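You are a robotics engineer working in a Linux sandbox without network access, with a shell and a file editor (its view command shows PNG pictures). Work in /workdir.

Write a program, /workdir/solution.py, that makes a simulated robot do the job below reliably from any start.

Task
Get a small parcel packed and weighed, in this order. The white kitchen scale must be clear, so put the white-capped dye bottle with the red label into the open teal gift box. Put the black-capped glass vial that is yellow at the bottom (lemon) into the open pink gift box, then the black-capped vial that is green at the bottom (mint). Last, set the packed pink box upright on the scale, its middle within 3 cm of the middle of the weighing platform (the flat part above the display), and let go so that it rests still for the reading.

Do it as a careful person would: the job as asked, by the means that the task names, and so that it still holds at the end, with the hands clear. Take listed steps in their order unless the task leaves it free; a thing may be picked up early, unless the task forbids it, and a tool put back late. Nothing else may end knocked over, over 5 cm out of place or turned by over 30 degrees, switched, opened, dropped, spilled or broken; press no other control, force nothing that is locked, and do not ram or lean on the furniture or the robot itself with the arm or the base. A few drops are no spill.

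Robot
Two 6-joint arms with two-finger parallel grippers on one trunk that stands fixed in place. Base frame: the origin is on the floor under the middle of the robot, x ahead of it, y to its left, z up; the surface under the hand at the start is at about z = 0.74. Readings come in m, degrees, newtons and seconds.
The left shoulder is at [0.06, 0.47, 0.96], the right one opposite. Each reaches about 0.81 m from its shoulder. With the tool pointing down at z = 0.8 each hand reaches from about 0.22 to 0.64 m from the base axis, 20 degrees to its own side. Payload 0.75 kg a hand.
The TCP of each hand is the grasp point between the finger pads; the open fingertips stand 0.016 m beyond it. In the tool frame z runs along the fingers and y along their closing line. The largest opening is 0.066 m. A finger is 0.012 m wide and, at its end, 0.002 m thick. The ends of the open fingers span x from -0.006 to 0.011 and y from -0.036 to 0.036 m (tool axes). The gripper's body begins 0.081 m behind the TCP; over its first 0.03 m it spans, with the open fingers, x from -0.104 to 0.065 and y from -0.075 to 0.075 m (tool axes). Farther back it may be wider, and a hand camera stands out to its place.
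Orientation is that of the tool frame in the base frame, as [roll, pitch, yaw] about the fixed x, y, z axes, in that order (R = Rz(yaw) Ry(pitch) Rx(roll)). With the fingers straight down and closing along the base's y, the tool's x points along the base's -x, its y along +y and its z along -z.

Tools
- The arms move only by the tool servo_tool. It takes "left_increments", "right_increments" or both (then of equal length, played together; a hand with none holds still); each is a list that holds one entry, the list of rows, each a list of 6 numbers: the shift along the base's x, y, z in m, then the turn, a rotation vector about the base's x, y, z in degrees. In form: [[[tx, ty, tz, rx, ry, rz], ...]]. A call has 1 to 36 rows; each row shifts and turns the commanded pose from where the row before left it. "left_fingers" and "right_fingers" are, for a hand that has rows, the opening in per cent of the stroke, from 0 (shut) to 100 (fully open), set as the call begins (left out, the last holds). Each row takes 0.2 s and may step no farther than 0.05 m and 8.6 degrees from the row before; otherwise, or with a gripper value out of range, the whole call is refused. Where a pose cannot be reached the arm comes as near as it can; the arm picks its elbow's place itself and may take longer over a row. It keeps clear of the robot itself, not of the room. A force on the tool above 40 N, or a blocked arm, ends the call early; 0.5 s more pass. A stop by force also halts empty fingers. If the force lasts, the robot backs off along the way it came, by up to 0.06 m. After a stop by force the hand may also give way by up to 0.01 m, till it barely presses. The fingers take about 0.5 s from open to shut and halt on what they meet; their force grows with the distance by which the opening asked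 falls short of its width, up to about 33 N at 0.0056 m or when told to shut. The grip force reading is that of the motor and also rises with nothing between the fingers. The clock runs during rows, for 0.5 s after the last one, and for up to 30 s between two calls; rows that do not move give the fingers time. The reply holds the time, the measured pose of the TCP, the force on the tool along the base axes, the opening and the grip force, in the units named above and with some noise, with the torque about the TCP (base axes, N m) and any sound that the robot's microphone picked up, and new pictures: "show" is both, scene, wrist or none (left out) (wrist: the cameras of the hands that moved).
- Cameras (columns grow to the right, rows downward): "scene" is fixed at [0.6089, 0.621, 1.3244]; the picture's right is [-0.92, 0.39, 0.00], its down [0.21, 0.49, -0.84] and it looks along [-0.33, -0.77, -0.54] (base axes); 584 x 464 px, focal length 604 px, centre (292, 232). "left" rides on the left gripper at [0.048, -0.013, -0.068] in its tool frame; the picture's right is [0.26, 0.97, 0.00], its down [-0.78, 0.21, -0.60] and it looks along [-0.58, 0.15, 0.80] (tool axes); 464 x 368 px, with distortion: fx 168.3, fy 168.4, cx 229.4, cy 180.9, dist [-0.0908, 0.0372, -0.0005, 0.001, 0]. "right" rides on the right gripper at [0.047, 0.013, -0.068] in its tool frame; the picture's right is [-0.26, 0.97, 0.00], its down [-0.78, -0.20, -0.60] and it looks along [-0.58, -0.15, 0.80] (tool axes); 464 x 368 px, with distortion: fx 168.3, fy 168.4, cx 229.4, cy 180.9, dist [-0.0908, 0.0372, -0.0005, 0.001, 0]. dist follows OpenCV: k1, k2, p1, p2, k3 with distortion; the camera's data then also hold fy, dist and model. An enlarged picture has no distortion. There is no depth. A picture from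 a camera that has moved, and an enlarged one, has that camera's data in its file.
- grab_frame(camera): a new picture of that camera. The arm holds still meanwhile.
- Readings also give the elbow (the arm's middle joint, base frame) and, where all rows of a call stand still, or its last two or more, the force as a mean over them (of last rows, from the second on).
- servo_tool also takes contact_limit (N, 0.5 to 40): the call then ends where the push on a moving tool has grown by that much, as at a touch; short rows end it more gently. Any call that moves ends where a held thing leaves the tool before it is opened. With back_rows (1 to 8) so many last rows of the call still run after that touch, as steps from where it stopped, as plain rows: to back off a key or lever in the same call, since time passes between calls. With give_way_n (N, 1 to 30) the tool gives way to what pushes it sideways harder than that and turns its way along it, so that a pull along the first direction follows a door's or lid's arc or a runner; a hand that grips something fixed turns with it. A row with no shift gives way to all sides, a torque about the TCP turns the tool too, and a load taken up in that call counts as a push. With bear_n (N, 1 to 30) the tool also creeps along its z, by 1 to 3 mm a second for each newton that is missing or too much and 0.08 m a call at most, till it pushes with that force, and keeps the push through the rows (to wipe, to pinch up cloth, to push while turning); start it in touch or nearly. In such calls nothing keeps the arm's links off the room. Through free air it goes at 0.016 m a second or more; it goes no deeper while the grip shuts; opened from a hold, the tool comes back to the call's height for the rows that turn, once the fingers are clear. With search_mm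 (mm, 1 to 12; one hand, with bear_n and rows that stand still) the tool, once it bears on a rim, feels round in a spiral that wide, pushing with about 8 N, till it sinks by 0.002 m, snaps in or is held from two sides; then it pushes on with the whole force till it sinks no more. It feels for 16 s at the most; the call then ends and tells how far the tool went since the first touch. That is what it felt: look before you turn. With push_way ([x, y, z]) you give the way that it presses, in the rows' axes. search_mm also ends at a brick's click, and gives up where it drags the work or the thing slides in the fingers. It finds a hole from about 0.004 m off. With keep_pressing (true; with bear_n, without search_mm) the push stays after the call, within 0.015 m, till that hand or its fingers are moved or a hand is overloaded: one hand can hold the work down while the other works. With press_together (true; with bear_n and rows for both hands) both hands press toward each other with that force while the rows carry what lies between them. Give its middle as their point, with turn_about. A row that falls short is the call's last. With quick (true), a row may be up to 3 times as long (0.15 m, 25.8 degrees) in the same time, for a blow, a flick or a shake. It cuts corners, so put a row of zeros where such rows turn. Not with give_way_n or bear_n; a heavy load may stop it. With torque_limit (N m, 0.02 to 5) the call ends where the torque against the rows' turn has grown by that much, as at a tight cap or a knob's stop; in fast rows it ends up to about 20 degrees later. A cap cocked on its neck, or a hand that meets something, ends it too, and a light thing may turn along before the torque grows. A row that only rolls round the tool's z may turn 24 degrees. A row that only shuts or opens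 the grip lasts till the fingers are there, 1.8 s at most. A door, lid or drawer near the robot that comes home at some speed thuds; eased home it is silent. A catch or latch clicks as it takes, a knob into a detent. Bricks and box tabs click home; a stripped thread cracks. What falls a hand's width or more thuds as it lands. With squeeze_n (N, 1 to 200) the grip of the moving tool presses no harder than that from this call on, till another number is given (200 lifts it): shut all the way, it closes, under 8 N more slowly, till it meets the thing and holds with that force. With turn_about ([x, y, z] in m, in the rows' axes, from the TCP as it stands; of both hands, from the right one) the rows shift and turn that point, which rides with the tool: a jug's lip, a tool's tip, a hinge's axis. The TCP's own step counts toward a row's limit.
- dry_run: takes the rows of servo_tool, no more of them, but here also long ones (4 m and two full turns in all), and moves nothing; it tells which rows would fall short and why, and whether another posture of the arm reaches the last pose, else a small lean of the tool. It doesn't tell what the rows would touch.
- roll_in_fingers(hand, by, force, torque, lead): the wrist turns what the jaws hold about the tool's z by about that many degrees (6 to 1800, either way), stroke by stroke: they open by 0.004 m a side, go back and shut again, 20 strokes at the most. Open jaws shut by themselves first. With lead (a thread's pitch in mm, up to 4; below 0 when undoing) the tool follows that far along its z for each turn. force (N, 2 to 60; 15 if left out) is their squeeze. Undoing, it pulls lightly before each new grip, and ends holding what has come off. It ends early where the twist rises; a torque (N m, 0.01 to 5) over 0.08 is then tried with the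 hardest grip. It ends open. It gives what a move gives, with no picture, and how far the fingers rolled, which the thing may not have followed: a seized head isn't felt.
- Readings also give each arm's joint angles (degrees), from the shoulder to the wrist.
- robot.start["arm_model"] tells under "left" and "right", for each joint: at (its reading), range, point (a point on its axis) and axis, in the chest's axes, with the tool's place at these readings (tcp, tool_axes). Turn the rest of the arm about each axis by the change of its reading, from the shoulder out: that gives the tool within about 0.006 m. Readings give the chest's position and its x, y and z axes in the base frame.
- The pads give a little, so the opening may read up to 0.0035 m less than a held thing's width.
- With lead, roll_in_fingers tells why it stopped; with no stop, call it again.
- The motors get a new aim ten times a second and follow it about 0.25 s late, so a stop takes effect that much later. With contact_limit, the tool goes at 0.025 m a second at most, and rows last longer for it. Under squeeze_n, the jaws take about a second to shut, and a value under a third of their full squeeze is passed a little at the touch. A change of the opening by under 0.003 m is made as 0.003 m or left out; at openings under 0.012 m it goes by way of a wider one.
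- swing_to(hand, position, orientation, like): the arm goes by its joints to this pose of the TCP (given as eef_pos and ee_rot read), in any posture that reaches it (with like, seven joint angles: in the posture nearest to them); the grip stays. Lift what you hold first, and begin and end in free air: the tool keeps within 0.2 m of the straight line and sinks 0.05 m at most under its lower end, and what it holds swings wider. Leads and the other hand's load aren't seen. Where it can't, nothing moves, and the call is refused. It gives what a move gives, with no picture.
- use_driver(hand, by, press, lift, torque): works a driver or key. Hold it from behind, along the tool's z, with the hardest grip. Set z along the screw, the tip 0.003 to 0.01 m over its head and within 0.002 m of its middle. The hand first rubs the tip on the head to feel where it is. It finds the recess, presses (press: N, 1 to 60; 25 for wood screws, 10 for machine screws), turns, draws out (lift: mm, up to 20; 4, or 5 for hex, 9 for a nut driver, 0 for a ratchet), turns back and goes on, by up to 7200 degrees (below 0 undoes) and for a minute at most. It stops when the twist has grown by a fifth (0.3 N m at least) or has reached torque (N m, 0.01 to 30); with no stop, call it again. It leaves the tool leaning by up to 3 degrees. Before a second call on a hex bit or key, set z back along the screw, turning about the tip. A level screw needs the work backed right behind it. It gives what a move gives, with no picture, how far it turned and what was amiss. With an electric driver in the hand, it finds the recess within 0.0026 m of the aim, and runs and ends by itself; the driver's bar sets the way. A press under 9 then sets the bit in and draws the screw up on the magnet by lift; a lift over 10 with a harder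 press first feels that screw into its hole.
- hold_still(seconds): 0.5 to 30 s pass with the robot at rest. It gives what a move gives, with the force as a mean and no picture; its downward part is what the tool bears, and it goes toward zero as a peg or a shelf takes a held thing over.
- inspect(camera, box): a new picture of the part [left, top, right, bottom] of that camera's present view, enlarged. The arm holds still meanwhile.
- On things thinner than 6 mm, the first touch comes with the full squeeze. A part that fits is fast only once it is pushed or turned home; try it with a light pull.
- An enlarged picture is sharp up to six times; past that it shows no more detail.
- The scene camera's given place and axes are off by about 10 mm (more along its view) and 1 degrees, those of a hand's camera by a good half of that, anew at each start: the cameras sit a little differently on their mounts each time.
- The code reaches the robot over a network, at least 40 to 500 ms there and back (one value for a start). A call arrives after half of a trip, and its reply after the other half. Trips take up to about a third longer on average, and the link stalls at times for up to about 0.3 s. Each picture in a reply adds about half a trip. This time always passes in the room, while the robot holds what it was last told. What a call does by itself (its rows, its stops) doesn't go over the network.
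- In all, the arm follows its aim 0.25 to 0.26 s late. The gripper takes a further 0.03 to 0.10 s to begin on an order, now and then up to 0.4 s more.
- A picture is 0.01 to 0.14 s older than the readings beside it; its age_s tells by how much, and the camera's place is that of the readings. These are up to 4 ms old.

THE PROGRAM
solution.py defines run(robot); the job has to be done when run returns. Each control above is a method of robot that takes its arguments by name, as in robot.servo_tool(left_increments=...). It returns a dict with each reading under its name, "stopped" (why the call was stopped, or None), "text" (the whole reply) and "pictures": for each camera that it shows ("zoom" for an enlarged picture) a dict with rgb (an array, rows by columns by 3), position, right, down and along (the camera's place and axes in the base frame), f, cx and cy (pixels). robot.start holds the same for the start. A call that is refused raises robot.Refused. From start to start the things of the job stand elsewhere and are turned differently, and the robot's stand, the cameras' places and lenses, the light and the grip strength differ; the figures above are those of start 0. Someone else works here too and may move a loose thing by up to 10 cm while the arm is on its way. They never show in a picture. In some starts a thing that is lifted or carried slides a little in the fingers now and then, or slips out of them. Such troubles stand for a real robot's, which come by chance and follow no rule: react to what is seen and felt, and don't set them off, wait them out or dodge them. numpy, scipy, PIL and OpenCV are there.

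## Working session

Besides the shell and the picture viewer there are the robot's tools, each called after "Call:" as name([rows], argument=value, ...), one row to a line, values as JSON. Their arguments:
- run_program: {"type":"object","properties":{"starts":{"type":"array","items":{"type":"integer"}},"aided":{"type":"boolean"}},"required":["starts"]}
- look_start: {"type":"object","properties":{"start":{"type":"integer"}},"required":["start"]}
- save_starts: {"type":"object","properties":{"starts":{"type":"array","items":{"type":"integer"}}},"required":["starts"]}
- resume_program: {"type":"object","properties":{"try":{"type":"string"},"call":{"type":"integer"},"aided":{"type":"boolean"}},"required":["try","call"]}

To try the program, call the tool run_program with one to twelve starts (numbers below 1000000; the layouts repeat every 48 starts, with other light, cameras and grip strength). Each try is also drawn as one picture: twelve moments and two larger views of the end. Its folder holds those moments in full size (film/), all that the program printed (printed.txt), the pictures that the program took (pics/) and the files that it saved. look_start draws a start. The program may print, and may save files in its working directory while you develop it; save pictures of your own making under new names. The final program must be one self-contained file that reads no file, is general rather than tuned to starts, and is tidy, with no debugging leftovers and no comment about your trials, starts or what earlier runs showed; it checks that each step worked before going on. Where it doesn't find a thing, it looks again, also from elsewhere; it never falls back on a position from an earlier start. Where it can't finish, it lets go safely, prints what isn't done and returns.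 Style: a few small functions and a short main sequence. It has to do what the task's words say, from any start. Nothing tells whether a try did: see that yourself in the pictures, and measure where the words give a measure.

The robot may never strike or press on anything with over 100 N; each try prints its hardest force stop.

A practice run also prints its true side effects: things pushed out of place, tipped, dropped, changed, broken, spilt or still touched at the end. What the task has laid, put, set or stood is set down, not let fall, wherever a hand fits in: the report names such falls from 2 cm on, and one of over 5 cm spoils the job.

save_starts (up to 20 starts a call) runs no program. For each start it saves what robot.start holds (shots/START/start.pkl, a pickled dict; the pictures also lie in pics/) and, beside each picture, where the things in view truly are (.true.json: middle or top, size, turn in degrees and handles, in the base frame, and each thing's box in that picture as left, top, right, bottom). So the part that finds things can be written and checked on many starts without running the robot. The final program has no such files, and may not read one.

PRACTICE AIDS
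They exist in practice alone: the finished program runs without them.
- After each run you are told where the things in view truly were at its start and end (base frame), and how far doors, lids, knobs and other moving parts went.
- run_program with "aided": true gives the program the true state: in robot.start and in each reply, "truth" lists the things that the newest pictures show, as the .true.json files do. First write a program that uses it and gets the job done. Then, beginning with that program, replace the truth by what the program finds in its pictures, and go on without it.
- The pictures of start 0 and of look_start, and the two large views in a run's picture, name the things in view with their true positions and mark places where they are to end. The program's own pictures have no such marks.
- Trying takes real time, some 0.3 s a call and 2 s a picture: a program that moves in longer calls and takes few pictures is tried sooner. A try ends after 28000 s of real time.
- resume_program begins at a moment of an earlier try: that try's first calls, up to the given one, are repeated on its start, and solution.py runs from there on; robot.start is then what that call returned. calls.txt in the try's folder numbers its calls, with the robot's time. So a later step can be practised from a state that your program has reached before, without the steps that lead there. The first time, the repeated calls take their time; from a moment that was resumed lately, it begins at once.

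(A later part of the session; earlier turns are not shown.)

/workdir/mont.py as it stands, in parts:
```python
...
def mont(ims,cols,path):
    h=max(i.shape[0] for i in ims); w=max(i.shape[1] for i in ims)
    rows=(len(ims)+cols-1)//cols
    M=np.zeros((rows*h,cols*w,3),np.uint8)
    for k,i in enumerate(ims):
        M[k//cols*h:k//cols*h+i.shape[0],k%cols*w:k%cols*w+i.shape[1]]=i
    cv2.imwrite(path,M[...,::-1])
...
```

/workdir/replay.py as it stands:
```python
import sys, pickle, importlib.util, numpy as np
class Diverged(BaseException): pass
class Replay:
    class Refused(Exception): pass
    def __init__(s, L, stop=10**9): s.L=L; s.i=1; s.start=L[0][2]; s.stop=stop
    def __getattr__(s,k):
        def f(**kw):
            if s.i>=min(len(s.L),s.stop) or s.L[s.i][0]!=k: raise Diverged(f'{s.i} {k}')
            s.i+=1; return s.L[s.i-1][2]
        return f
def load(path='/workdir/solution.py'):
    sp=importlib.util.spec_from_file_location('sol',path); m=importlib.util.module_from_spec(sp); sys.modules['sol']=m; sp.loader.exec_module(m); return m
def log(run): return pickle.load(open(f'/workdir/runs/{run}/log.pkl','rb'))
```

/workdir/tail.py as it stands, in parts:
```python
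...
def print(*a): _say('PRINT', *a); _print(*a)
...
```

Call:
run_program(starts=[0,1,6], aided=true)

```text
start 0: the program ran to its end; ended at 274 s after 156 calls; force stops 0; side effects: none; picture: runs/009_start0/film.png
truly, at the start (base frame, m): red dye bottle middle [0.358, 0.15, 0.792], turned -90.0 degrees; gift box middle [0.58, 0.144, 0.788], turned -103.0 degrees; lemon scent vial middle [0.48, 0.02, 0.768], turned -90.0 degrees; gift box middle [0.34, -0.099, 0.788], turned 73.0 degrees; mint scent vial middle [0.42, -0.23, 0.768], turned -90.0 degrees; kitchen scale pan top [0.358, 0.15, 0.758], turned -90.0 degrees; vial cap middle [0.42, -0.23, 0.793], turned -90.0 degrees; red dye lid middle [0.358, 0.15, 0.833], turned to -0.0 degrees (shut 0.0, open 165.0); bottle cap middle [0.358, 0.15, 0.823], turned -90.0 degrees; vial cap middle [0.48, 0.02, 0.793], turned -90.0 degrees; kitchen scale tare button middle [0.254, 0.095, 0.759], slid to -0.0 (shut 0.0, open 0.002); kitchen scale middle [0.34, 0.15, 0.749], turned -90.0 degrees; spare cup middle [0.53, -0.26, 0.763], turned -90.0 degrees; stir stick middle [0.59, -0.14, 0.741], turned 70.0 degrees; spare cup middle [0.515, -0.36, 0.763], turned -90.0 degrees
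truly, at the end (base frame, m): red dye bottle middle [0.563, 0.155, 0.778], turned -87.0 degrees; gift box middle [0.58, 0.144, 0.788], turned -103.0 degrees; lemon scent vial middle [0.327, -0.082, 0.772], turned -171.0 degrees; gift box middle [0.336, -0.095, 0.788], turned 73.0 degrees; mint scent vial middle [0.351, -0.067, 0.772], turned -100.0 degrees; kitchen scale pan top [0.358, 0.15, 0.758], turned -90.0 degrees; kitchen scale middle [0.34, 0.15, 0.749], turned -90.0 degrees; measuring jug middle [0.515, -0.525, 0.812], turned -90.0 degrees; kitchen scale tare button middle [0.254, 0.095, 0.759], slid to -0.0 (shut 0.0, open 0.002); spare cup middle [0.515, -0.36, 0.763], turned -90.0 degrees; vial cap middle [0.327, -0.082, 0.797], turned -171.0 degrees; vial cap middle [0.351, -0.067, 0.797], turned -100.0 degrees; spare cup middle [0.53, -0.26, 0.763], turned -90.0 degrees
truly, parts that move: red dye lid turns from 0 (shut) to 165 (open) degrees: -0 at the start, -0 to -0 on the way, -0 at the end; kitchen scale tare button slides from 0 (shut) to 2 (open) mm: -0 at the start, -0 to -0 on the way, -0 at the end; mould lid turns from 0 (shut) to 172 (open) degrees: -0 at the start, -0 to -0 on the way, -0 at the end
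Trying again: the left hand was stopped: stopped in row 1 (left hand): the held thing left the tool; the commanded pose is now the measured one
Stopped, as the left hand was stopped: stopped in row 1 (left hand): the held thing left the tool; the commanded pose is now the measured one. Not done: pink box to scale

start 1: the program ran to its end; ended at 127 s after 70 calls; force stops 0; side effects: none; picture: runs/009_start1/film.png
truly, at the start (base frame, m): red dye bottle middle [0.358, 0.15, 0.792], turned -90.0 degrees; gift box middle [0.561, 0.242, 0.788], turned -14.0 degrees; lemon scent vial middle [0.48, 0.02, 0.768], turned -90.0 degrees; gift box middle [0.331, -0.12, 0.788], turned -96.0 degrees; mint scent vial middle [0.42, -0.23, 0.768], turned -90.0 degrees; kitchen scale pan top [0.358, 0.15, 0.758], turned -90.0 degrees; red dye lid middle [0.358, 0.15, 0.833], turned to -0.0 degrees (shut 0.0, open 165.0); bottle cap middle [0.358, 0.15, 0.823], turned -90.0 degrees; kitchen scale middle [0.34, 0.15, 0.749], turned -90.0 degrees; vial cap middle [0.42, -0.23, 0.793], turned -90.0 degrees; kitchen scale tare button middle [0.254, 0.095, 0.759], slid to -0.0 (shut 0.0, open 0.002); vial cap middle [0.48, 0.02, 0.793], turned -90.0 degrees; spare cup middle [0.53, -0.26, 0.763], turned -90.0 degrees; stir stick middle [0.59, -0.14, 0.741], turned 70.0 degrees; spare cup middle [0.515, -0.36, 0.763], turned -90.0 degrees
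truly, at the end (base frame, m): red dye bottle middle [0.543, 0.242, 0.778], turned -54.0 degrees; gift box middle [0.561, 0.242, 0.788], turned -14.0 degrees; lemon scent vial middle [0.447, -0.006, 0.75], turned -49.0 degrees; gift box middle [0.331, -0.12, 0.788], turned -96.0 degrees; mint scent vial middle [0.42, -0.23, 0.768], turned -90.0 degrees; kitchen scale pan top [0.358, 0.15, 0.758], turned -90.0 degrees; vial cap middle [0.42, -0.23, 0.793], turned -90.0 degrees; kitchen scale middle [0.34, 0.15, 0.749], turned -90.0 degrees; measuring jug middle [0.515, -0.525, 0.812], turned -90.0 degrees; kitchen scale tare button middle [0.254, 0.095, 0.759], slid to -0.0 (shut 0.0, open 0.002); spare cup middle [0.515, -0.36, 0.763], turned -90.0 degrees; red dye lid middle [0.543, 0.241, 0.819], turned to -0.0 degrees (shut 0.0, open 165.0); bottle cap middle [0.543, 0.242, 0.809], turned -54.0 degrees; spare cup middle [0.53, -0.26, 0.763], turned -90.0 degrees
truly, parts that move: red dye lid turns from 0 (shut) to 165 (open) degrees: -0 at the start, -0 to 0.1 on the way, -0 at the end; kitchen scale tare button slides from 0 (shut) to 2 (open) mm: -0 at the start, -0 to -0 on the way, -0 at the end; mould lid turns from 0 (shut) to 172 (open) degrees: -0 at the start, -0 to -0 on the way, -0 at the end
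Trying again: the right hand was stopped: stopped in row 5 (right hand): the held thing left the tool; the commanded pose is now the measured one
Stopped, as the right hand was stopped: stopped in row 5 (right hand): the held thing left the tool; the commanded pose is now the measured one. Not done: lemon vial to pink box; mint vial to pink box; pink box to scale

start 6: the program ran to its end; ended at 258 s after 171 calls; force stops 0; side effects: none; picture: runs/009_start6/film.png
truly, at the start (base frame, m): red dye bottle middle [0.408, 0.2, 0.792], turned -90.0 degrees; gift box middle [0.609, 0.218, 0.788], turned 0.0 degrees; lemon scent vial middle [0.53, 0.07, 0.768], turned -90.0 degrees; gift box middle [0.386, 0.005, 0.788], turned -149.0 degrees; mint scent vial middle [0.47, -0.18, 0.768], turned -90.0 degrees; kitchen scale pan top [0.408, 0.2, 0.758], turned -90.0 degrees; red dye lid middle [0.408, 0.2, 0.833], turned to -0.0 degrees (shut 0.0, open 165.0); bottle cap middle [0.408, 0.2, 0.823], turned -90.0 degrees; vial cap middle [0.47, -0.18, 0.793], turned -90.0 degrees; kitchen scale tare button middle [0.304, 0.145, 0.759], slid to -0.0 (shut 0.0, open 0.002); kitchen scale middle [0.39, 0.2, 0.749], turned -90.0 degrees; vial cap middle [0.53, 0.07, 0.793], turned -90.0 degrees
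truly, at the end (base frame, m): red dye bottle middle [0.596, 0.218, 0.778], turned -80.0 degrees; gift box middle [0.609, 0.218, 0.788], turned 0.0 degrees; lemon scent vial middle [0.437, 0.187, 0.79], turned -49.0 degrees; gift box middle [0.405, 0.19, 0.806], turned -101.0 degrees; mint scent vial middle [0.394, 0.189, 0.79], turned -50.0 degrees; kitchen scale pan top [0.408, 0.2, 0.758], turned -90.0 degrees; vial cap middle [0.394, 0.189, 0.815], turned -50.0 degrees; kitchen scale tare button middle [0.304, 0.145, 0.759], slid to -0.0 (shut 0.0, open 0.002); vial cap middle [0.437, 0.187, 0.815], turned -49.0 degrees; kitchen scale middle [0.39, 0.2, 0.749], turned -90.0 degrees; measuring jug middle [0.565, -0.475, 0.812], turned -90.0 degrees; spare cup middle [0.565, -0.31, 0.763], turned -90.0 degrees
truly, parts that move: red dye lid turns from 0 (shut) to 165 (open) degrees: -0 at the start, -0 to -0 on the way, -0 at the end; kitchen scale tare button slides from 0 (shut) to 2 (open) mm: -0 at the start, -0 to -0 on the way, -0 at the end; mould lid turns from 0 (shut) to 172 (open) degrees: -0 at the start, -0 to -0 on the way, -0 at the end
The parcel is packed and stands on the scale.
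```

```bash
cd /workdir; grep -v -e ' mv ' -e ' fit ' -e ' search ' runs/009_start0/dev.txt | head -90; tail -qn1 runs/009_*/dev.txt
```

```text
[4] SPOT scene scale m0.96 s0.99 [0.348 0.152 0.746] [8. 2. 6.]
[4] SPOT scene pink box m0.94 s1.00 [ 0.352 -0.089  0.752] [12. 10. 13.]
[4] SPOT scene teal box None
[5] SPOT scene dye bottle m0.77 s1.00 [0.36  0.143 0.753] [ 3. -7.  0.]
[7] SPOT scene lemon vial m0.86 s1.00 [0.487 0.017 0.74 ] [ 7. -4.  2.]
[8] SPOT scene mint vial m0.82 s1.00 [ 0.423 -0.253  0.732] [  4. -23.  -7.]
[10] SPOT right scale m0.91 s0.30 [0.341 0.169 0.747] [ 1. 18.  7.]
[10] SPOT right pink box m0.91 s0.82 [ 0.339 -0.086  0.745] [-1. 12.  5.]
[10] SPOT right teal box m0.69 s0.62 [0.596 0.16  0.747] [16. 15.  7.]
[10] LEAN right [-1.   0.6  0. ] -3.0 mount [-5.1 -8.6  5.7]
[10] SPOT right scale m0.74 s0.28 [0.337 0.171 0.741] [-3. 21.  1.]
[10] SPOT right pink box m0.93 s0.82 [ 0.34  -0.091  0.741] [-0.  8.  1.]
[10] SPOT right teal box m0.70 s0.61 [0.594 0.153 0.741] [13.  9.  1.]
[13] SPOT left scale m0.96 s0.68 [0.336 0.152 0.739] [-4.  2. -1.]
[13] SPOT left pink box m0.91 s0.42 [ 0.337 -0.099  0.736] [-1.  0. -3.]
[13] SPOT left teal box m0.67 s0.70 [0.578 0.149 0.735] [-1.  4. -4.]
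[13] LEAN left [ 0.4 -0.9  0. ] 1.2 mount [-1.5  0.5  0.9]
[13] SPOT left scale m0.96 s0.67 [0.34 0.15 0.74] [-0.  0.  0.]
[13] SPOT left pink box m0.89 s0.42 [ 0.341 -0.099  0.74 ] [ 2. -0.  1.]
[13] SPOT left teal box m0.66 s0.70 [0.583 0.146 0.74 ] [2. 2. 1.]
[13] PLAN dye bottle left head-12 tilt20 2.2s
[16] SPOT left scale m1.00 s0.49 [0.34 0.15 0.74] [ 0.  0. -0.]
[16] SPOT left pink box m0.95 s0.42 [ 0.341 -0.099  0.741] [ 1. -0.  1.]
[16] SPOT left teal box m0.75 s0.86 [0.582 0.146 0.74 ] [2. 2. 0.]
[17] SPOT left dye bottle m0.63 s1.00 [0.361 0.15  0.759] [3. 0. 6.]
[17] PLAN dye bottle left head-12 tilt20 2.2s
[20] SPOT left scale m1.00 s0.39 [0.341 0.15  0.739] [ 1. -0. -1.]
[20] SPOT left pink box m0.95 s0.22 [ 0.342 -0.101  0.739] [ 2. -2. -1.]
[20] SPOT left teal box m0.73 s0.84 [0.582 0.146 0.741] [1. 2. 1.]
[20] SPOT left dye bottle m0.68 s1.00 [0.361 0.151 0.76 ] [3. 0. 7.]
[22] SPOT left scale m0.94 s0.38 [0.341 0.15  0.739] [ 1.  0. -1.]
[22] SPOT left pink box None
[22] SPOT left teal box m0.73 s0.82 [0.582 0.146 0.741] [2. 2. 2.]
[22] SPOT left dye bottle m0.74 s1.00 [0.364 0.151 0.753] [6. 1. 0.]
[25] GRIP dye bottle 0.0274 [ 2.8 -0.4  5.9]
[25] PLACE dye bottle 0.08 [0.568 0.157 0.819] head-12
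[30] SPOT left scale None
[30] SPOT left pink box None
[30] SPOT left teal box m0.71 s0.68 [0.581 0.144 0.741] [1. 0. 1.]
[30] PLACE dye bottle 0.10 [0.567 0.155 0.819] head-12
[41] TOUCH dye bottle [ 0.8 -0.1 -3.6]
[46] SPOT left teal box m0.72 s0.89 [0.581 0.144 0.74 ] [ 1. -0.  1.]
[47] SPOT left dye bottle m0.79 s0.88 [0.562 0.156 0.745] [-1.  1.  7.]
[47] PLAN lemon vial left head-36 tilt28 3.8s
[50] SPOT left scale None
[50] SPOT left pink box m0.98 s0.49 [ 0.342 -0.1    0.739] [ 2. -1. -1.]
[50] SPOT left teal box m0.95 s0.79 [0.583 0.146 0.74 ] [3. 3. 0.]
[51] SPOT left lemon vial m0.91 s1.00 [0.482 0.02  0.737] [ 3.  0. -1.]
[51] PLAN lemon vial left head-24 tilt28 2.2s
[56] SPOT left scale None
[56] SPOT left pink box None
[56] SPOT left teal box m0.62 s0.30 [0.582 0.147 0.739] [ 2.  3. -0.]
[56] SPOT left lemon vial m0.99 s1.00 [0.482 0.02  0.737] [ 2.  0. -1.]
[58] SPOT left scale None
[58] SPOT left pink box None
[58] SPOT left teal box None
[58] SPOT left lemon vial m0.93 s1.00 [0.483 0.02  0.738] [ 2.  1. -1.]
[63] TRUTH moved lemon vial [0.48, 0.02, 0.768] -> [0.481, 0.022, 0.768] [0.74, 0.796]
[64] GRIP lemon vial 0.0185 [ 2.  -1.8  4.5]
[64] PLACE lemon vial 0.70 [ 0.331 -0.088  0.802] head-104
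[69] SPOT left scale None
[69] SPOT left teal box None
[69] SPOT left pink box m0.95 s0.79 [ 0.343 -0.099  0.741] [2. 0. 2.]
[69] PLACE lemon vial 0.67 [ 0.332 -0.087  0.804] head-104
[76] TOUCH lemon vial [-0.4 -0.5 17.3]
[77] TRUTH moved lemon vial [0.331, -0.086, 0.795] -> [0.33, -0.086, 0.772] [0.744, 0.799]
[81] SPOT left pink box m0.93 s0.88 [ 0.343 -0.099  0.74 ] [3. 0. 1.]
[82] SPOT left lemon vial m0.65 s0.85 [ 0.332 -0.088  0.741] [ 2. -2. -1.]
[82] PLAN mint vial right head60 tilt4 3.1s
[87] SPOT right scale None
[87] SPOT right pink box m0.95 s0.23 [ 0.348 -0.089  0.739] [ 7.  8. -0.]
[87] SPOT right teal box m0.57 s1.00 [0.596 0.16  0.741] [15. 17.  2.]
[89] SPOT right mint vial m0.92 s1.00 [ 0.426 -0.222  0.735] [ 5.  8. -3.]
[89] PLAN mint vial right head72 tilt16 3.1s
[93] SPOT right scale None
[93] SPOT right pink box m0.75 s0.29 [ 0.351 -0.092  0.741] [10.  7.  1.]
[93] SPOT right teal box m0.49 s1.00 [0.607 0.155 0.743] [26. 11.  4.]
[93] SPOT right mint vial m0.91 s1.00 [ 0.426 -0.225  0.736] [ 5.  5. -3.]
[100] SPOT right scale None
[100] SPOT right pink box m0.57 s0.28 [ 0.353 -0.093  0.739] [13.  6. -1.]
[100] SPOT right teal box m0.61 s1.00 [0.617 0.169 0.74 ] [36. 27.  1.]
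[100] SPOT right mint vial m0.93 s1.00 [ 0.425 -0.226  0.735] [ 5.  4. -3.]
[104] GRIP mint vial 0.0185 [3.9 0.5 5.4]
[104] PLACE mint vial 0.11 [ 0.373 -0.088  0.804] head12
[109] SPOT right scale m1.00 s0.34 [0.34  0.157 0.743] [-0.  7.  3.]
[109] SPOT right teal box None
[109] SPOT right pink box m1.00 s0.50 [ 0.335 -0.092  0.739] [-5.  7. -0.]
[109] PLACE mint vial 0.36 [ 0.353 -0.062  0.804] head62
[121] TOUCH mint vial [ 1.6  0.7 -5.9]
[126] SPOT right pink box m1.00 s0.70 [ 0.342 -0.091  0.741] [1. 8. 2.]
[157] WALL {'servo_tool': 321.82520818710327, 'grab_frame': 25.489481210708618, 'inspect': 17.096293926239014} 34.161987665
[71] WALL {'servo_tool': 133.6906349658966, 'grab_frame': 11.307035207748413, 'inspect': 13.651670217514038} 26.304053772
[172] WALL {'servo_tool': 333.4452464580536, 'grab_frame': 25.110883712768555, 'inspect': 20.064932107925415} 36.138627422
```

```bash
cd /workdir && awk -F'[][]' '($2>=64 && $2<=80) || $2>=126' runs/009_start0/dev.txt | grep -v -e ' fit ' -e ' search ' | cut -c1-170; echo; awk -F'[][]' '$2>=56' runs/009_start1/dev.txt | grep -v -e ' fit ' -e ' search ' | cut -c1-170
```

```text
[64]   mv l [0. 0. 0.] 0d  -> [482.8  22.4 792.9] F [-5.  6.  3.] gap 0.0185 t114 
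[64] GRIP lemon vial 0.0185 [ 2.  -1.8  4.5]
[64] PLACE lemon vial 0.70 [ 0.331 -0.088  0.802] head-104
[65]   mv l [  0.    0.  153.9] 0d  -> [483.1  21.4 919.7] F [-2.  2. -9.] gap 0.0185 t117 
[66]   mv l [ 0.   0.  27.1] 2d  -> [484.5  19.6 947.3] F [ -2.   2. -10.] gap 0.0185 t119 
[67]   mv l [-137.6  -36.8   -8.5] 80d  -> [348.3 -15.6 967.8] F [-14.  18.  -4.] gap 0.0185 t122 
[68]   mv l [ -1.4  -1.6 -29. ] 2d  -> [346.6 -19.2 943.5] F [ 3. -3.  7.] gap 0.0185 t124 
[69] SPOT left scale None
[69] SPOT left teal box None
[69] SPOT left pink box m0.95 s0.79 [ 0.343 -0.099  0.741] [2. 0. 2.]
[69] PLACE lemon vial 0.67 [ 0.332 -0.087  0.804] head-104
[70]   mv l [-15.  -67.5  -4.7] 2d  -> [331.1 -83.8 932.9] F [-15.  25.  -5.] gap 0.0185 t126 
[71]   mv l [   0.5   -2.9 -111.6] 2d  -> [331.6 -89.1 825.4] F [-2.  3.  4.] gap 0.0185 t129 
[72]   mv l [ 0.   2.4 -4.1] 0d  -> [331.5 -86.4 818.1] F [  6. -10.   3.] gap 0.0185 t130 
[73]   mv l [ 0.1 -0.3  3.2] 0d  -> [331.6 -85.6 817.6] F [-3.  3. -0.] gap 0.0185 t131 
[74]   mv l [ 0.  -1.1  3.7] 0d  -> [330.9 -84.8 817.3] F [-10.  16.  -1.] gap 0.0185 t133 
[75]   mv l [ 0.7 -1.9  4. ] 1d  -> [331.2 -86.3 819.7] F [-11.  17.  -1.] gap 0.0185 t134 
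[76]   mv l [ 0.  0. -3.] 0d  -> [331.2 -87.2 820.6] F [-3.  5.  2.] gap 0.0185 t135 
[76] TOUCH lemon vial [-0.4 -0.5 17.3]
[77] TRUTH moved lemon vial [0.331, -0.086, 0.795] -> [0.33, -0.086, 0.772] [0.744, 0.799]
[77]   mv l [0. 0. 0.] 0d 55.3030303030303 -> [331.1 -87.2 820.4] F [ 5. -6.  0.] gap 0.0366 t138 
[78]   mv l [  0.    0.  126.4] 3d  -> [331.3 -89.3 923. ] F [-3.  2. -9.] gap 0.0366 t140 
[79]   mv l [ 0.   0.  23.8] 2d  -> [332.2 -90.6 948.8] F [ 5. -8. -4.] gap 0.0366 t142 
[80]   mv l [ 15.5  73.3 -10. ] 3d  -> [348.8 -19.3 947.4] F [ 17. -22.   1.] gap 0.0366 t144 
[126] SPOT right pink box m1.00 s0.70 [ 0.342 -0.091  0.741] [1. 8. 2.]
[127] SPOT right mint vial m0.54 s1.00 [ 0.354 -0.063  0.743] [3. 9. 0.]
[127] PLAN pink box left head-108 tilt20 0.3s
[128]   mv r [-134.3 -306.6   51.9] 64d  -> [ 202.8 -397.4 1018.2] F [8. 8. 4.] gap 0.0363 t227 
[129]   mv r [ -2.8  -2.6 -15.2] 3d  -> [ 198.4 -402.9 1006.8] F [-2.  0.  8.] gap 0.0363 t228 
[130]   mv l [  45.4 -217.5  -34.2] 58d  -> [242.3 189.3 972. ] F [-7. 12. -3.] gap 0.0366 t231 
[131]   mv l [  48.8 -223.4  -33.2] 53d  -> [295.1 -36.3 935. ] F [-12.  22.  -4.] gap 0.0366 t234 
[132]   mv l [0. 0. 0.] 0d 51.515151515151516 -> [295.9 -37.8 936. ] F [ 1. -2.  4.] gap 0.0337 t236 
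[133] SPOT left scale None
[133] SPOT left teal box None
[133] SPOT left pink box m0.97 s0.88 [ 0.342 -0.098  0.742] [1. 1. 2.]
[133] PLAN pink box left head-106 tilt20 0.1s
[134]   mv l [-18.  -42.1   2.8] 2d  -> [275.9 -78.9 936.2] F [-12.  27.  -5.] gap 0.0337 t238 
[135]   mv l [  2.   -1.  -41.6] 0d  -> [276.9 -80.7 897.7] F [-1.  2.  2.] gap 0.0337 t240 
[136] SPOT left scale None
[136] SPOT left teal box None
[136] SPOT left pink box m0.72 s0.55 [ 0.342 -0.096  0.742] [2. 3. 2.]
[137]   mv l [  2.8   2.6 -37. ] 0d  -> [277.7 -78.5 863.4] F [ 2. -4.  6.] gap 0.0337 t242 
[138]   mv l [ 2.   0.4 -2.7] 0d  -> [278.3 -76.9 855.6] F [-14.  23.  -0.] gap 0.0337 t243 
[139]   mv l [ 1.4 -1.2  5.1] 1d  -> [279.8 -77.  857.6] F [-11.  21.  -1.] gap 0.0337 t244 
[140]   mv l [-0.1 -1.1  3.1] 0d  -> [280.7 -77.  857.8] F [-5. 10. -0.] gap 0.0337 t246 
[141]   mv l [-1.  -1.1  2.9] 1d  -> [280.  -78.9 858.6] F [ 4. -8.  1.] gap 0.0337 t247 
[142]   mv l [-0.3  0.8  2.1] 0d  -> [279.9 -78.4 858. ] F [  8. -18.   1.] gap 0.0337 t248 
[143]   mv l [-0.2  0.3  2.7] 0d  -> [279.9 -78.3 858. ] F [ 4. -6. -1.] gap 0.0337 t250 
[144]   mv l [-0.2  0.2  2.7] 0d  -> [280.3 -78.  858. ] F [  7. -14.  -3.] gap 0.0337 t251 
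[145] SPOT left scale None
[145] SPOT left teal box None
[145] SPOT left pink box m0.75 s0.58 [ 0.341 -0.098  0.74 ] [1. 0. 1.]
[146]   mv l [ -2.6  -2.8 -29.8] 0d  -> [278.9 -81.7 847. ] F [ 5. -7.  5.] gap 0.0337 t253 
[147]   mv l [ -1.2   0.9 -18.8] 2d  -> [276.4 -78.8 825.5] F [-12.  23.   1.] gap 0.0337 t255 
[148]   mv l [ 1.3 -2.   2.7] 0d  -> [277.6 -81.7 828.4] F [1. 0. 4.] gap 0.0337 t256 
[149]   mv l [0. 0. 0.] 0d 0.0 -> [277.8 -82.2 828.5] F [-3.  4.  5.] gap 0.0022 t258 
[150]   mv l [0. 0. 0.] 0d  -> [277.8 -82.2 828.5] F [-3.  4.  4.] gap 0.0022 t259 
[150] GRIP pink box 0.0022 [33.4 65.7 83. ]
[150] PLACE pink box 0.08 [0.292 0.15  0.851] head-87
[151] TRUTH moved lemon vial [0.329, -0.086, 0.772] -> [0.328, -0.082, 0.772] [0.744, 0.8]
[151] TRUTH moved mint vial [0.35, -0.072, 0.772] -> [0.351, -0.067, 0.772] [0.744, 0.8]
[151]   mv l [ 0.  0. 53.] 0d  -> [274.8 -77.6 853.5] F [-0.  1. -9.] gap 0.0048 t261 
[152]   mv l [ 0.  0. 28.] 3d  -> [274.8 -77.8 857.9] F [-7. 15. -2.] gap 0.0 t263 stopped in row 1 (left hand): the held thing left the tool; the commanded pose is now t
[152] PRINT Trying again: the left hand was stopped: stopped in row 1 (left hand): the held thing left the tool; the commanded pose is now the measured one
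[152] PRINT Stopped, as the left hand was stopped: stopped in row 1 (left hand): the held thing left the tool; the commanded pose is now the measured one. Not done: pink 
[153]   mv l [ 0.   0.  88.9] 3d  -> [274.  -78.4 927.7] F [ -2.   2. -10.] gap 0.0 t265 
[154]   mv l [ 0.   0.  19.1] 2d  -> [275.4 -79.3 949. ] F [  8. -16.  -0.] gap 0.0 t267 
[155]   mv l [-37.7 239.7  24.9] 48d  -> [238.8 154.6 994.7] F [  8. -14.   1.] gap 0.0 t270 
[156]   mv l [ -1.1   5.8 -20.8] 2d  -> [236.5 162.8 980.3] F [ 4. -9.  5.] gap 0.0 t271 
[157]   mv l [-36.5 237.2  18.5] 60d  -> [ 202.2  401.4 1003. ] F [10. -6.  4.] gap 0.0 t274 
[157] WALL {'servo_tool': 321.82520818710327, 'grab_frame': 25.489481210708618, 'inspect': 17.096293926239014} 34.161987665

[56]   mv r [  0.6  -1.7 -85.2] 7d  -> [483.8  12.3 856.6] F [-17. -20.   1.] gap 0.044 t102 
[57] SPOT right scale m1.00 s0.28 [0.342 0.137 0.738] [  2. -13.  -2.]
[57] SPOT right pink box None
[57] SPOT right teal box m0.66 s0.34 [0.561 0.238 0.738] [-0. -4. -1.]
[57] SPOT right lemon vial m0.97 s1.00 [0.485 0.012 0.736] [ 6. -8. -2.]
[58]   mv r [  2.1   0.5 -34.6] 0d  -> [488.5  14.9 827.3] F [2. 4. 6.] gap 0.044 t104 
[59]   mv r [-2.6 -2.1 -5.3] 1d  -> [486.4  12.2 819.7] F [2. 3. 3.] gap 0.044 t105 
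[60]   mv r [-0.5  0.6  2.3] 0d  -> [484.9  10.7 818.6] F [-11. -13.   1.] gap 0.044 t106 
[61]   mv r [1.  2.1 3.4] 1d  -> [486.7  12.  822.3] F [-17. -20.   1.] gap 0.044 t108 
[62] SPOT right scale m1.00 s0.25 [0.342 0.138 0.738] [  2. -12.  -2.]
[62] SPOT right pink box None
[62] SPOT right teal box m0.59 s0.35 [0.561 0.224 0.736] [  1. -18.  -3.]
[62] SPOT right lemon vial m0.95 s1.00 [0.487 0.014 0.735] [ 7. -6. -3.]
[63]   mv r [  0.6   2.1 -31.7] 0d  -> [488.6  15.5 794.9] F [0. 1. 4.] gap 0.044 t110 
[64]   mv r [-1.3 -1.4 -4.3] 1d  -> [487.5  14.1 790.6] F [2. 2. 4.] gap 0.044 t111 
[65]   mv r [0. 0. 0.] 0d 0.0 -> [487.3  14.2 790.4] F [-1. -3.  5.] gap 0.0196 t113 
[66]   mv r [0. 0. 0.] 0d  -> [487.3  14.2 790.4] F [-2. -3.  4.] gap 0.0196 t114 
[66] GRIP lemon vial 0.0196 [ 3.  -0.1  5.7]
[66] PLACE lemon vial 0.41 [ 0.351 -0.129  0.806] head-2
[67]   mv r [  0.   0. 155.] 7d  -> [483.8  10.  822.9] F [11. 12. -0.] gap 0.0 t116 stopped in row 5 (right hand): the held thing left the tool; the commanded pose is no
[67] PRINT Trying again: the right hand was stopped: stopped in row 5 (right hand): the held thing left the tool; the commanded pose is now the measured one
[67] PRINT Stopped, as the right hand was stopped: stopped in row 5 (right hand): the held thing left the tool; the commanded pose is now the measured one. Not done: lemo
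[68]   mv r [  0.    0.  122.5] 5d  -> [484.8  11.2 924.7] F [-1. -0. -8.] gap 0.0 t119 
[69]   mv r [ 0.   0.  20.7] 2d  -> [486.7  13.  948.8] F [ 9.  9. -4.] gap 0.0 t121 
[70]   mv r [-286.7 -413.    48.6] 56d  -> [ 199.1 -398.6 1029.6] F [8. 6. 5.] gap 0.0 t125 
[71]   mv r [  0.9  -1.4 -32.2] 3d  -> [ 199.2 -401.2 1002.1] F [-2.  0.  6.] gap 0.0 t126 
[71] WALL {'servo_tool': 133.6906349658966, 'grab_frame': 11.307035207748413, 'inspect': 13.651670217514038} 26.304053772
```

View /workdir/runs/009_start6/film.png

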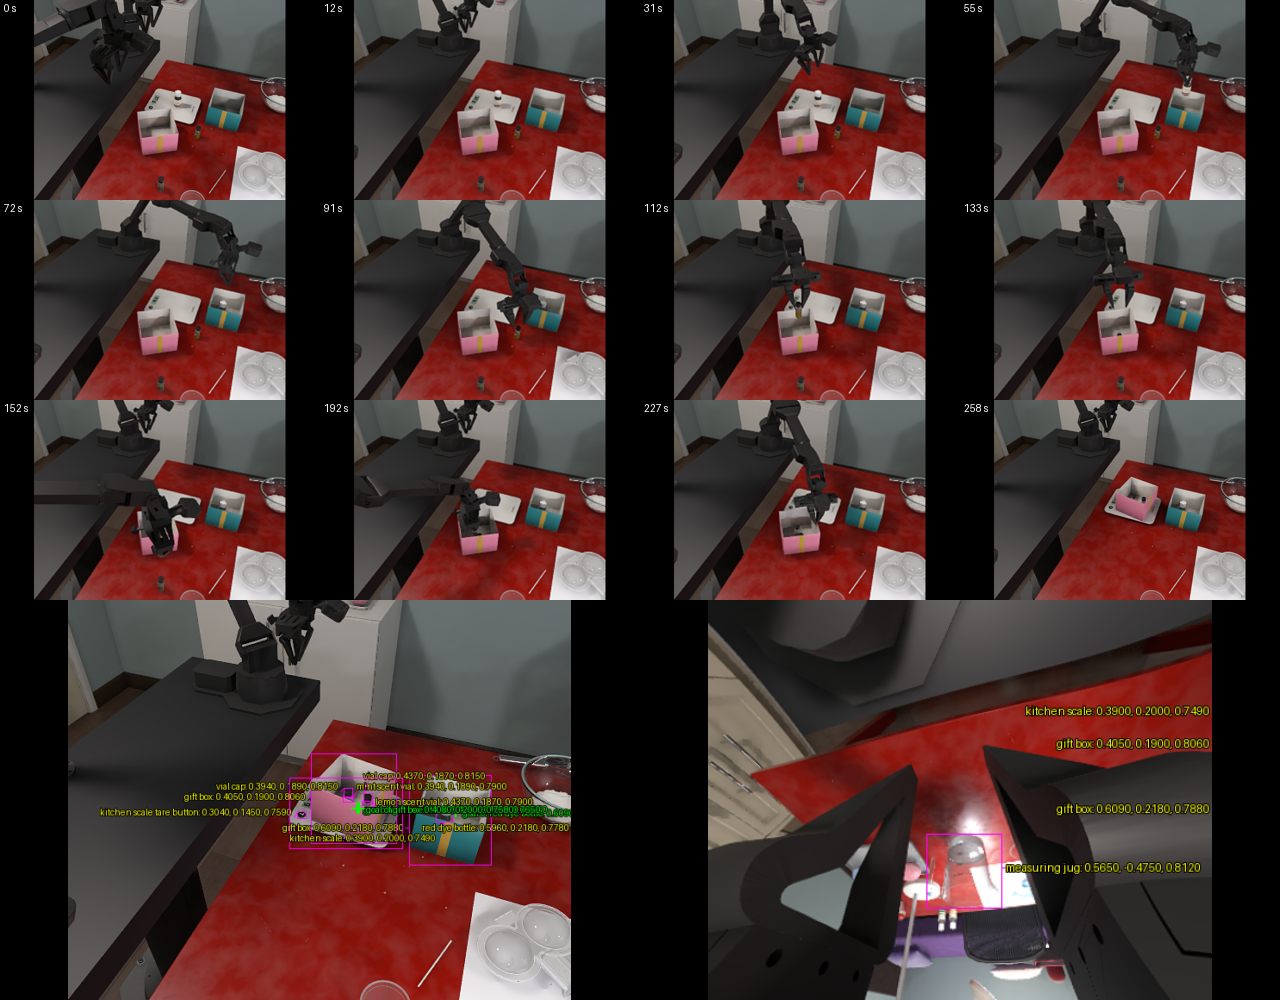

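```bash
cd /workdir && awk -F'[][]' '$2>=145' runs/009_start6/dev.txt | grep -v -e ' fit ' -e ' search ' | cut -c1-150; grep -h -e GRIP -e TOUCH -e PLAN runs/009_start{1,6}/dev.txt; cat > t9.py <<'E'
from replay import *; from mont import mont; import cv2
L=log('009_start6')
for i,(k,kw,r) in enumerate(L):
    if i>145 and 'truth' in r:
        print(i,[(t['name'][:5],t['centre'],t.get('foot_top_z'),{a:b for a,b in t.items() if 'tilt' in a or 'lean' in a}) for t in r['truth'] if t['name']=='gift box' and t['centre'][0]<.5])
        if i>160: break
print([t for t in L[-1][2]['truth'] if t['name']=='gift box'][:1])
def pics(run,idx):
    L=log(run); return [(255*(list(L[i][2]['pictures'].values())[0]['rgb']/255)**.7).astype(np.uint8) for i in idx]
mont(pics('009_start0',[19,21,135,144])+pics('009_start1',[56,61])+[cv2.imread('runs/009_start1/film/'+f)[...,::-1] for f in sorted(__import__('os').listdir('runs/009_start1/film'))[10:12]],4,'v/w.png')
E
python3 t9.py; ls runs/009_start1/film
```

```text
[145]   mv l [  2.3  -0.1 -54.8] 1d  -> [449.3  46.3 894.6] F [ 2. -3.  6.] gap 0.0342 t221 
[146] SPOT left scale None
[146] SPOT left teal box m0.85 s0.39 [0.619 0.227 0.741] [10.  8.  1.]
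[146] SPOT left pink box m0.94 s0.44 [0.391 0.017 0.739] [ 5. 12. -0.]
[147]   mv l [  0.    1.  -40.1] 1d  -> [448.7  47.1 854.2] F [ 3. -4.  7.] gap 0.0342 t223 
[148] SPOT left scale None
[148] SPOT left teal box None
[148] SPOT left pink box m0.56 s0.44 [0.397 0.015 0.743] [11. 10.  4.]
[149]   mv l [  3.5   2.3 -25. ] 0d  -> [453.6  49.3 827.8] F [ 4. -4.  6.] gap 0.0342 t225 
[150] TRUTH moved lemon vial [0.405, -0.02, 0.772] -> [0.41, -0.017, 0.772] [0.744, 0.799]
[150] TRUTH moved pink box [0.386, 0.005, 0.788] -> [0.391, 0.009, 0.788] [0.74, 0.837]
[150] TRUTH moved mint vial [0.379, 0.013, 0.772] -> [0.384, 0.017, 0.772] [0.744, 0.799]
[150]   mv l [0. 0. 0.] 0d 0.0 -> [453.5  49.4 827.4] F [ 0. -1.  6.] gap 0.0024 t227 
[151]   mv l [0. 0. 0.] 0d  -> [453.5  49.4 827.4] F [ 0. -0.  6.] gap 0.0024 t228 
[151] GRIP pink box 0.0024 [ 21.7 -66.2  85.3]
[151] PLACE pink box 0.03 [0.42  0.264 0.846] head-11
[152] TRUTH moved lemon vial [0.41, -0.017, 0.772] -> [0.403, -0.009, 0.791] [0.763, 0.82]
[152] TRUTH moved mint vial [0.384, 0.017, 0.772] -> [0.377, 0.025, 0.793] [0.765, 0.821]
[152]   mv l [ 0.  0. 53.] 0d  -> [448.   54.8 849.2] F [  1.  -2. -10.] gap 0.0024 t230 
[153] TRUTH moved lemon vial [0.403, -0.009, 0.791] -> [0.411, -0.015, 0.829] [0.8, 0.857]
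[153] TRUTH moved mint vial [0.377, 0.025, 0.793] -> [0.384, 0.019, 0.827] [0.799, 0.856]
[153]   mv l [ 0.   0.  31.2] 3d  -> [452.2  51.9 884.6] F [ 20. -20.  -4.] gap 0.0024 t232 
[154] TRUTH moved lemon vial [0.411, -0.015, 0.829] -> [0.436, 0.185, 0.83] [0.802, 0.858]
[154] TRUTH moved mint vial [0.384, 0.019, 0.827] -> [0.393, 0.187, 0.83] [0.802, 0.858]
[154]   mv l [-32.  211.7 -12.2] 50d  -> [421.2 260.4 886.2] F [ 14. -10.  -4.] gap 0.0024 t234 
[155] TRUTH moved lemon vial [0.436, 0.185, 0.83] -> [0.435, 0.189, 0.822] [0.794, 0.851]
[155] TRUTH moved mint vial [0.393, 0.187, 0.83] -> [0.392, 0.191, 0.821] [0.793, 0.849]
[155]   mv l [ -1.    3.2 -13.8] 0d  -> [419.5 264.4 877.8] F [ 9. -6. -1.] gap 0.0024 t235 
[156] TRUTH moved lemon vial [0.435, 0.189, 0.822] -> [0.437, 0.188, 0.815] [0.786, 0.843]
[156] TRUTH moved mint vial [0.392, 0.191, 0.821] -> [0.394, 0.19, 0.813] [0.785, 0.841]
[156]   mv l [  0.7  -0.8 -18.3] 1d  -> [421.3 263.9 869.8] F [-0. -1.  5.] gap 0.0024 t236 
[157] TRUTH moved lemon vial [0.437, 0.188, 0.815] -> [0.435, 0.19, 0.803] [0.775, 0.831]
[157] TRUTH moved mint vial [0.394, 0.19, 0.813] -> [0.392, 0.192, 0.802] [0.774, 0.83]
[157]   mv l [ -1.1  -0.3 -10.3] 1d  -> [420.5 265.2 859.6] F [-1.  1.  4.] gap 0.0024 t238 
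[158] TRUTH moved lemon vial [0.435, 0.19, 0.803] -> [0.436, 0.189, 0.8] [0.772, 0.828]
[158] TRUTH moved mint vial [0.392, 0.192, 0.802] -> [0.393, 0.191, 0.799] [0.771, 0.828]
[158]   mv l [ 0.  0. -3.] 0d  -> [421.1 264.4 856.8] F [ 3. -2.  5.] gap 0.0024 t239 
[159] TRUTH moved lemon vial [0.436, 0.189, 0.8] -> [0.436, 0.189, 0.798] [0.769, 0.826]
[159] TRUTH moved mint vial [0.393, 0.191, 0.799] -> [0.393, 0.191, 0.797] [0.769, 0.825]
[159]   mv l [ 0.  0. -3.] 0d  -> [421.  264.  853.9] F [ 1. -1.  5.] gap 0.0024 t240 
[160] TRUTH moved lemon vial [0.436, 0.189, 0.798] -> [0.436, 0.189, 0.795] [0.767, 0.823]
[160] TRUTH moved mint vial [0.393, 0.191, 0.797] -> [0.393, 0.191, 0.794] [0.766, 0.822]
[160]   mv l [ 0.  0. -3.] 0d  -> [421.4 263.9 851.3] F [ 1. -1.  6.] gap 0.0024 t241 
[161] TRUTH moved lemon vial [0.436, 0.189, 0.795] -> [0.436, 0.189, 0.792] [0.764, 0.82]
[161] TRUTH moved mint vial [0.393, 0.191, 0.794] -> [0.393, 0.191, 0.791] [0.763, 0.819]
[161]   mv l [ 0.  0. -3.] 0d  -> [421.2 264.  848.6] F [ 3. -2.  6.] gap 0.0024 t242 
[162]   mv l [ 0.  0. -3.] 0d  -> [421.7 263.9 847.3] F [ 3. -2.  8.] gap 0.0024 t243 
[163]   mv l [ 0.  0. -3.] 0d  -> [422.7 263.5 846.1] F [ 3. -2. 10.] gap 0.0024 t244 
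[164]   mv l [ 0.  0. -3.] 0d  -> [423.4 263.3 845.9] F [ 0.  0. 15.] gap 0.0024 t246 
[164] TOUCH pink box [ 3.2 -0.3  4.4]
[165]   mv l [0. 0. 0.] 0d 30.909090909090903 -> [422.  263.9 840.7] F [-1. -1.  5.] gap 0.0202 t247 
[166]   mv l [  0.    0.  103.2] 0d  -> [418.5 266.  923.3] F [  1.   0. -10.] gap 0.0202 t250 
[167]   mv l [ 0.   0.  20.6] 3d  -> [419.  265.9 944.5] F [ 0. -0. -8.] gap 0.0202 t251 
[168]   mv l [-25.4   2.5  -8.6] 1d  -> [396.3 267.1 942.5] F [12. -8. -0.] gap 0.0202 t252 
[169] SPOT left scale None
[169] SPOT left pink box m0.74 s0.69 [0.409 0.202 0.756] [ 5. 11. -1.]
[170] SPOT scene scale m1.00 s0.50 [0.398 0.214 0.742] [ 8. 14.  2.]
[170] PRINT The parcel is packed and stands on the scale.
[171]   mv l [-196.3  132.9   53.4] 20d  -> [ 201.2  397.7 1006. ] F [ 9. -7.  3.] gap 0.0202 t257 
[172]   mv l [ -1.2   2.3 -10.1] 2d  -> [198.8 401.6 998.5] F [ 4. -3.  6.] gap 0.0202 t258 
[172] WALL {'servo_tool': 333.4452464580536, 'grab_frame': 25.110883712768555, 'inspect': 20.064932107925415} 36.138627422
[13] PLAN dye bottle left head-48 tilt8 2.6s
[17] PLAN dye bottle left head-48 tilt8 2.5s
[25] GRIP dye bottle 0.028 [2.5 0.1 6.4]
[41] TOUCH dye bottle [-0.5 -1.1 -4.4]
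[47] PLAN lemon vial right head48 tilt24 4.2s
[53] PLAN lemon vial right head48 tilt24 2.0s
[66] GRIP lemon vial 0.0196 [ 3.  -0.1  5.7]
[14] PLAN dye bottle left head-12 tilt16 2.2s
[18] PLAN dye bottle left head-12 tilt16 2.3s
[26] GRIP dye bottle 0.0233 [3.3 0.8 5.6]
[41] TOUCH dye bottle [ 1.   0.7 16. ]
[46] PLAN lemon vial left head-48 tilt20 1.3s
[50] PLAN lemon vial left head-48 tilt20 2.3s
[65] GRIP lemon vial 0.0201 [2.5 0.5 5. ]
[82] TOUCH lemon vial [ 2.3 -1.2 -4.4]
[93] PLAN mint vial right head36 tilt8 3.1s
[100] PLAN mint vial right head36 tilt12 3.1s
[111] GRIP mint vial 0.0199 [ 1.7 -1.1  4.6]
[130] TOUCH mint vial [ 2.5  4.5 -5.8]
[136] PLAN pink box left head-61 tilt16 0.4s
[142] PLAN pink box left head-61 tilt16 0.3s
[151] GRIP pink box 0.0024 [ 21.7 -66.2  85.3]
[164] TOUCH pink box [ 3.2 -0.3  4.4]
146 [('gift ', [0.386, 0.005, 0.788], [0.74, 0.837], {'tilt': 0})]
147 [('gift ', [0.386, 0.005, 0.788], [0.74, 0.837], {'tilt': 0})]
148 [('gift ', [0.386, 0.005, 0.788], [0.74, 0.837], {'tilt': 0})]
149 [('gift ', [0.391, 0.009, 0.788], [0.74, 0.837], {'tilt': 0})]
150 [('gift ', [0.391, 0.009, 0.788], [0.74, 0.837], {'tilt': 0})]
151 [('gift ', [0.385, 0.016, 0.809], [0.758, 0.861], {'tilt': 2})]
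152 [('gift ', [0.391, 0.011, 0.844], [0.793, 0.896], {'tilt': 2})]
153 [('gift ', [0.404, 0.188, 0.847], [0.797, 0.896], {'tilt': 1})]
154 [('gift ', [0.403, 0.192, 0.838], [0.787, 0.889], {'tilt': 2})]
155 [('gift ', [0.405, 0.191, 0.83], [0.779, 0.881], {'tilt': 2})]
156 [('gift ', [0.403, 0.193, 0.819], [0.769, 0.869], {'tilt': 1})]
157 [('gift ', [0.404, 0.192, 0.816], [0.766, 0.867], {'tilt': 1})]
158 [('gift ', [0.404, 0.191, 0.814], [0.763, 0.864], {'tilt': 1})]
159 [('gift ', [0.404, 0.191, 0.811], [0.761, 0.861], {'tilt': 1})]
160 [('gift ', [0.404, 0.191, 0.808], [0.758, 0.858], {'tilt': 1})]
161 [('gift ', [0.404, 0.191, 0.807], [0.758, 0.857], {'tilt': 1})]
[{'name': 'gift box', 'centre': [0.609, 0.218, 0.788], 'size': [0.131, 0.131, 0.097], 'yaw': 0.0, 'tilt': 0, 'foot_top_z': [0.74, 0.837]}]
00_0s.png
01_7s.png
02_18s.png
03_32s.png
04_45s.png
05_56s.png
06_67s.png
07_79s.png
08_93s.png
09_104s.png
10_117s.png
11_127s.png
```

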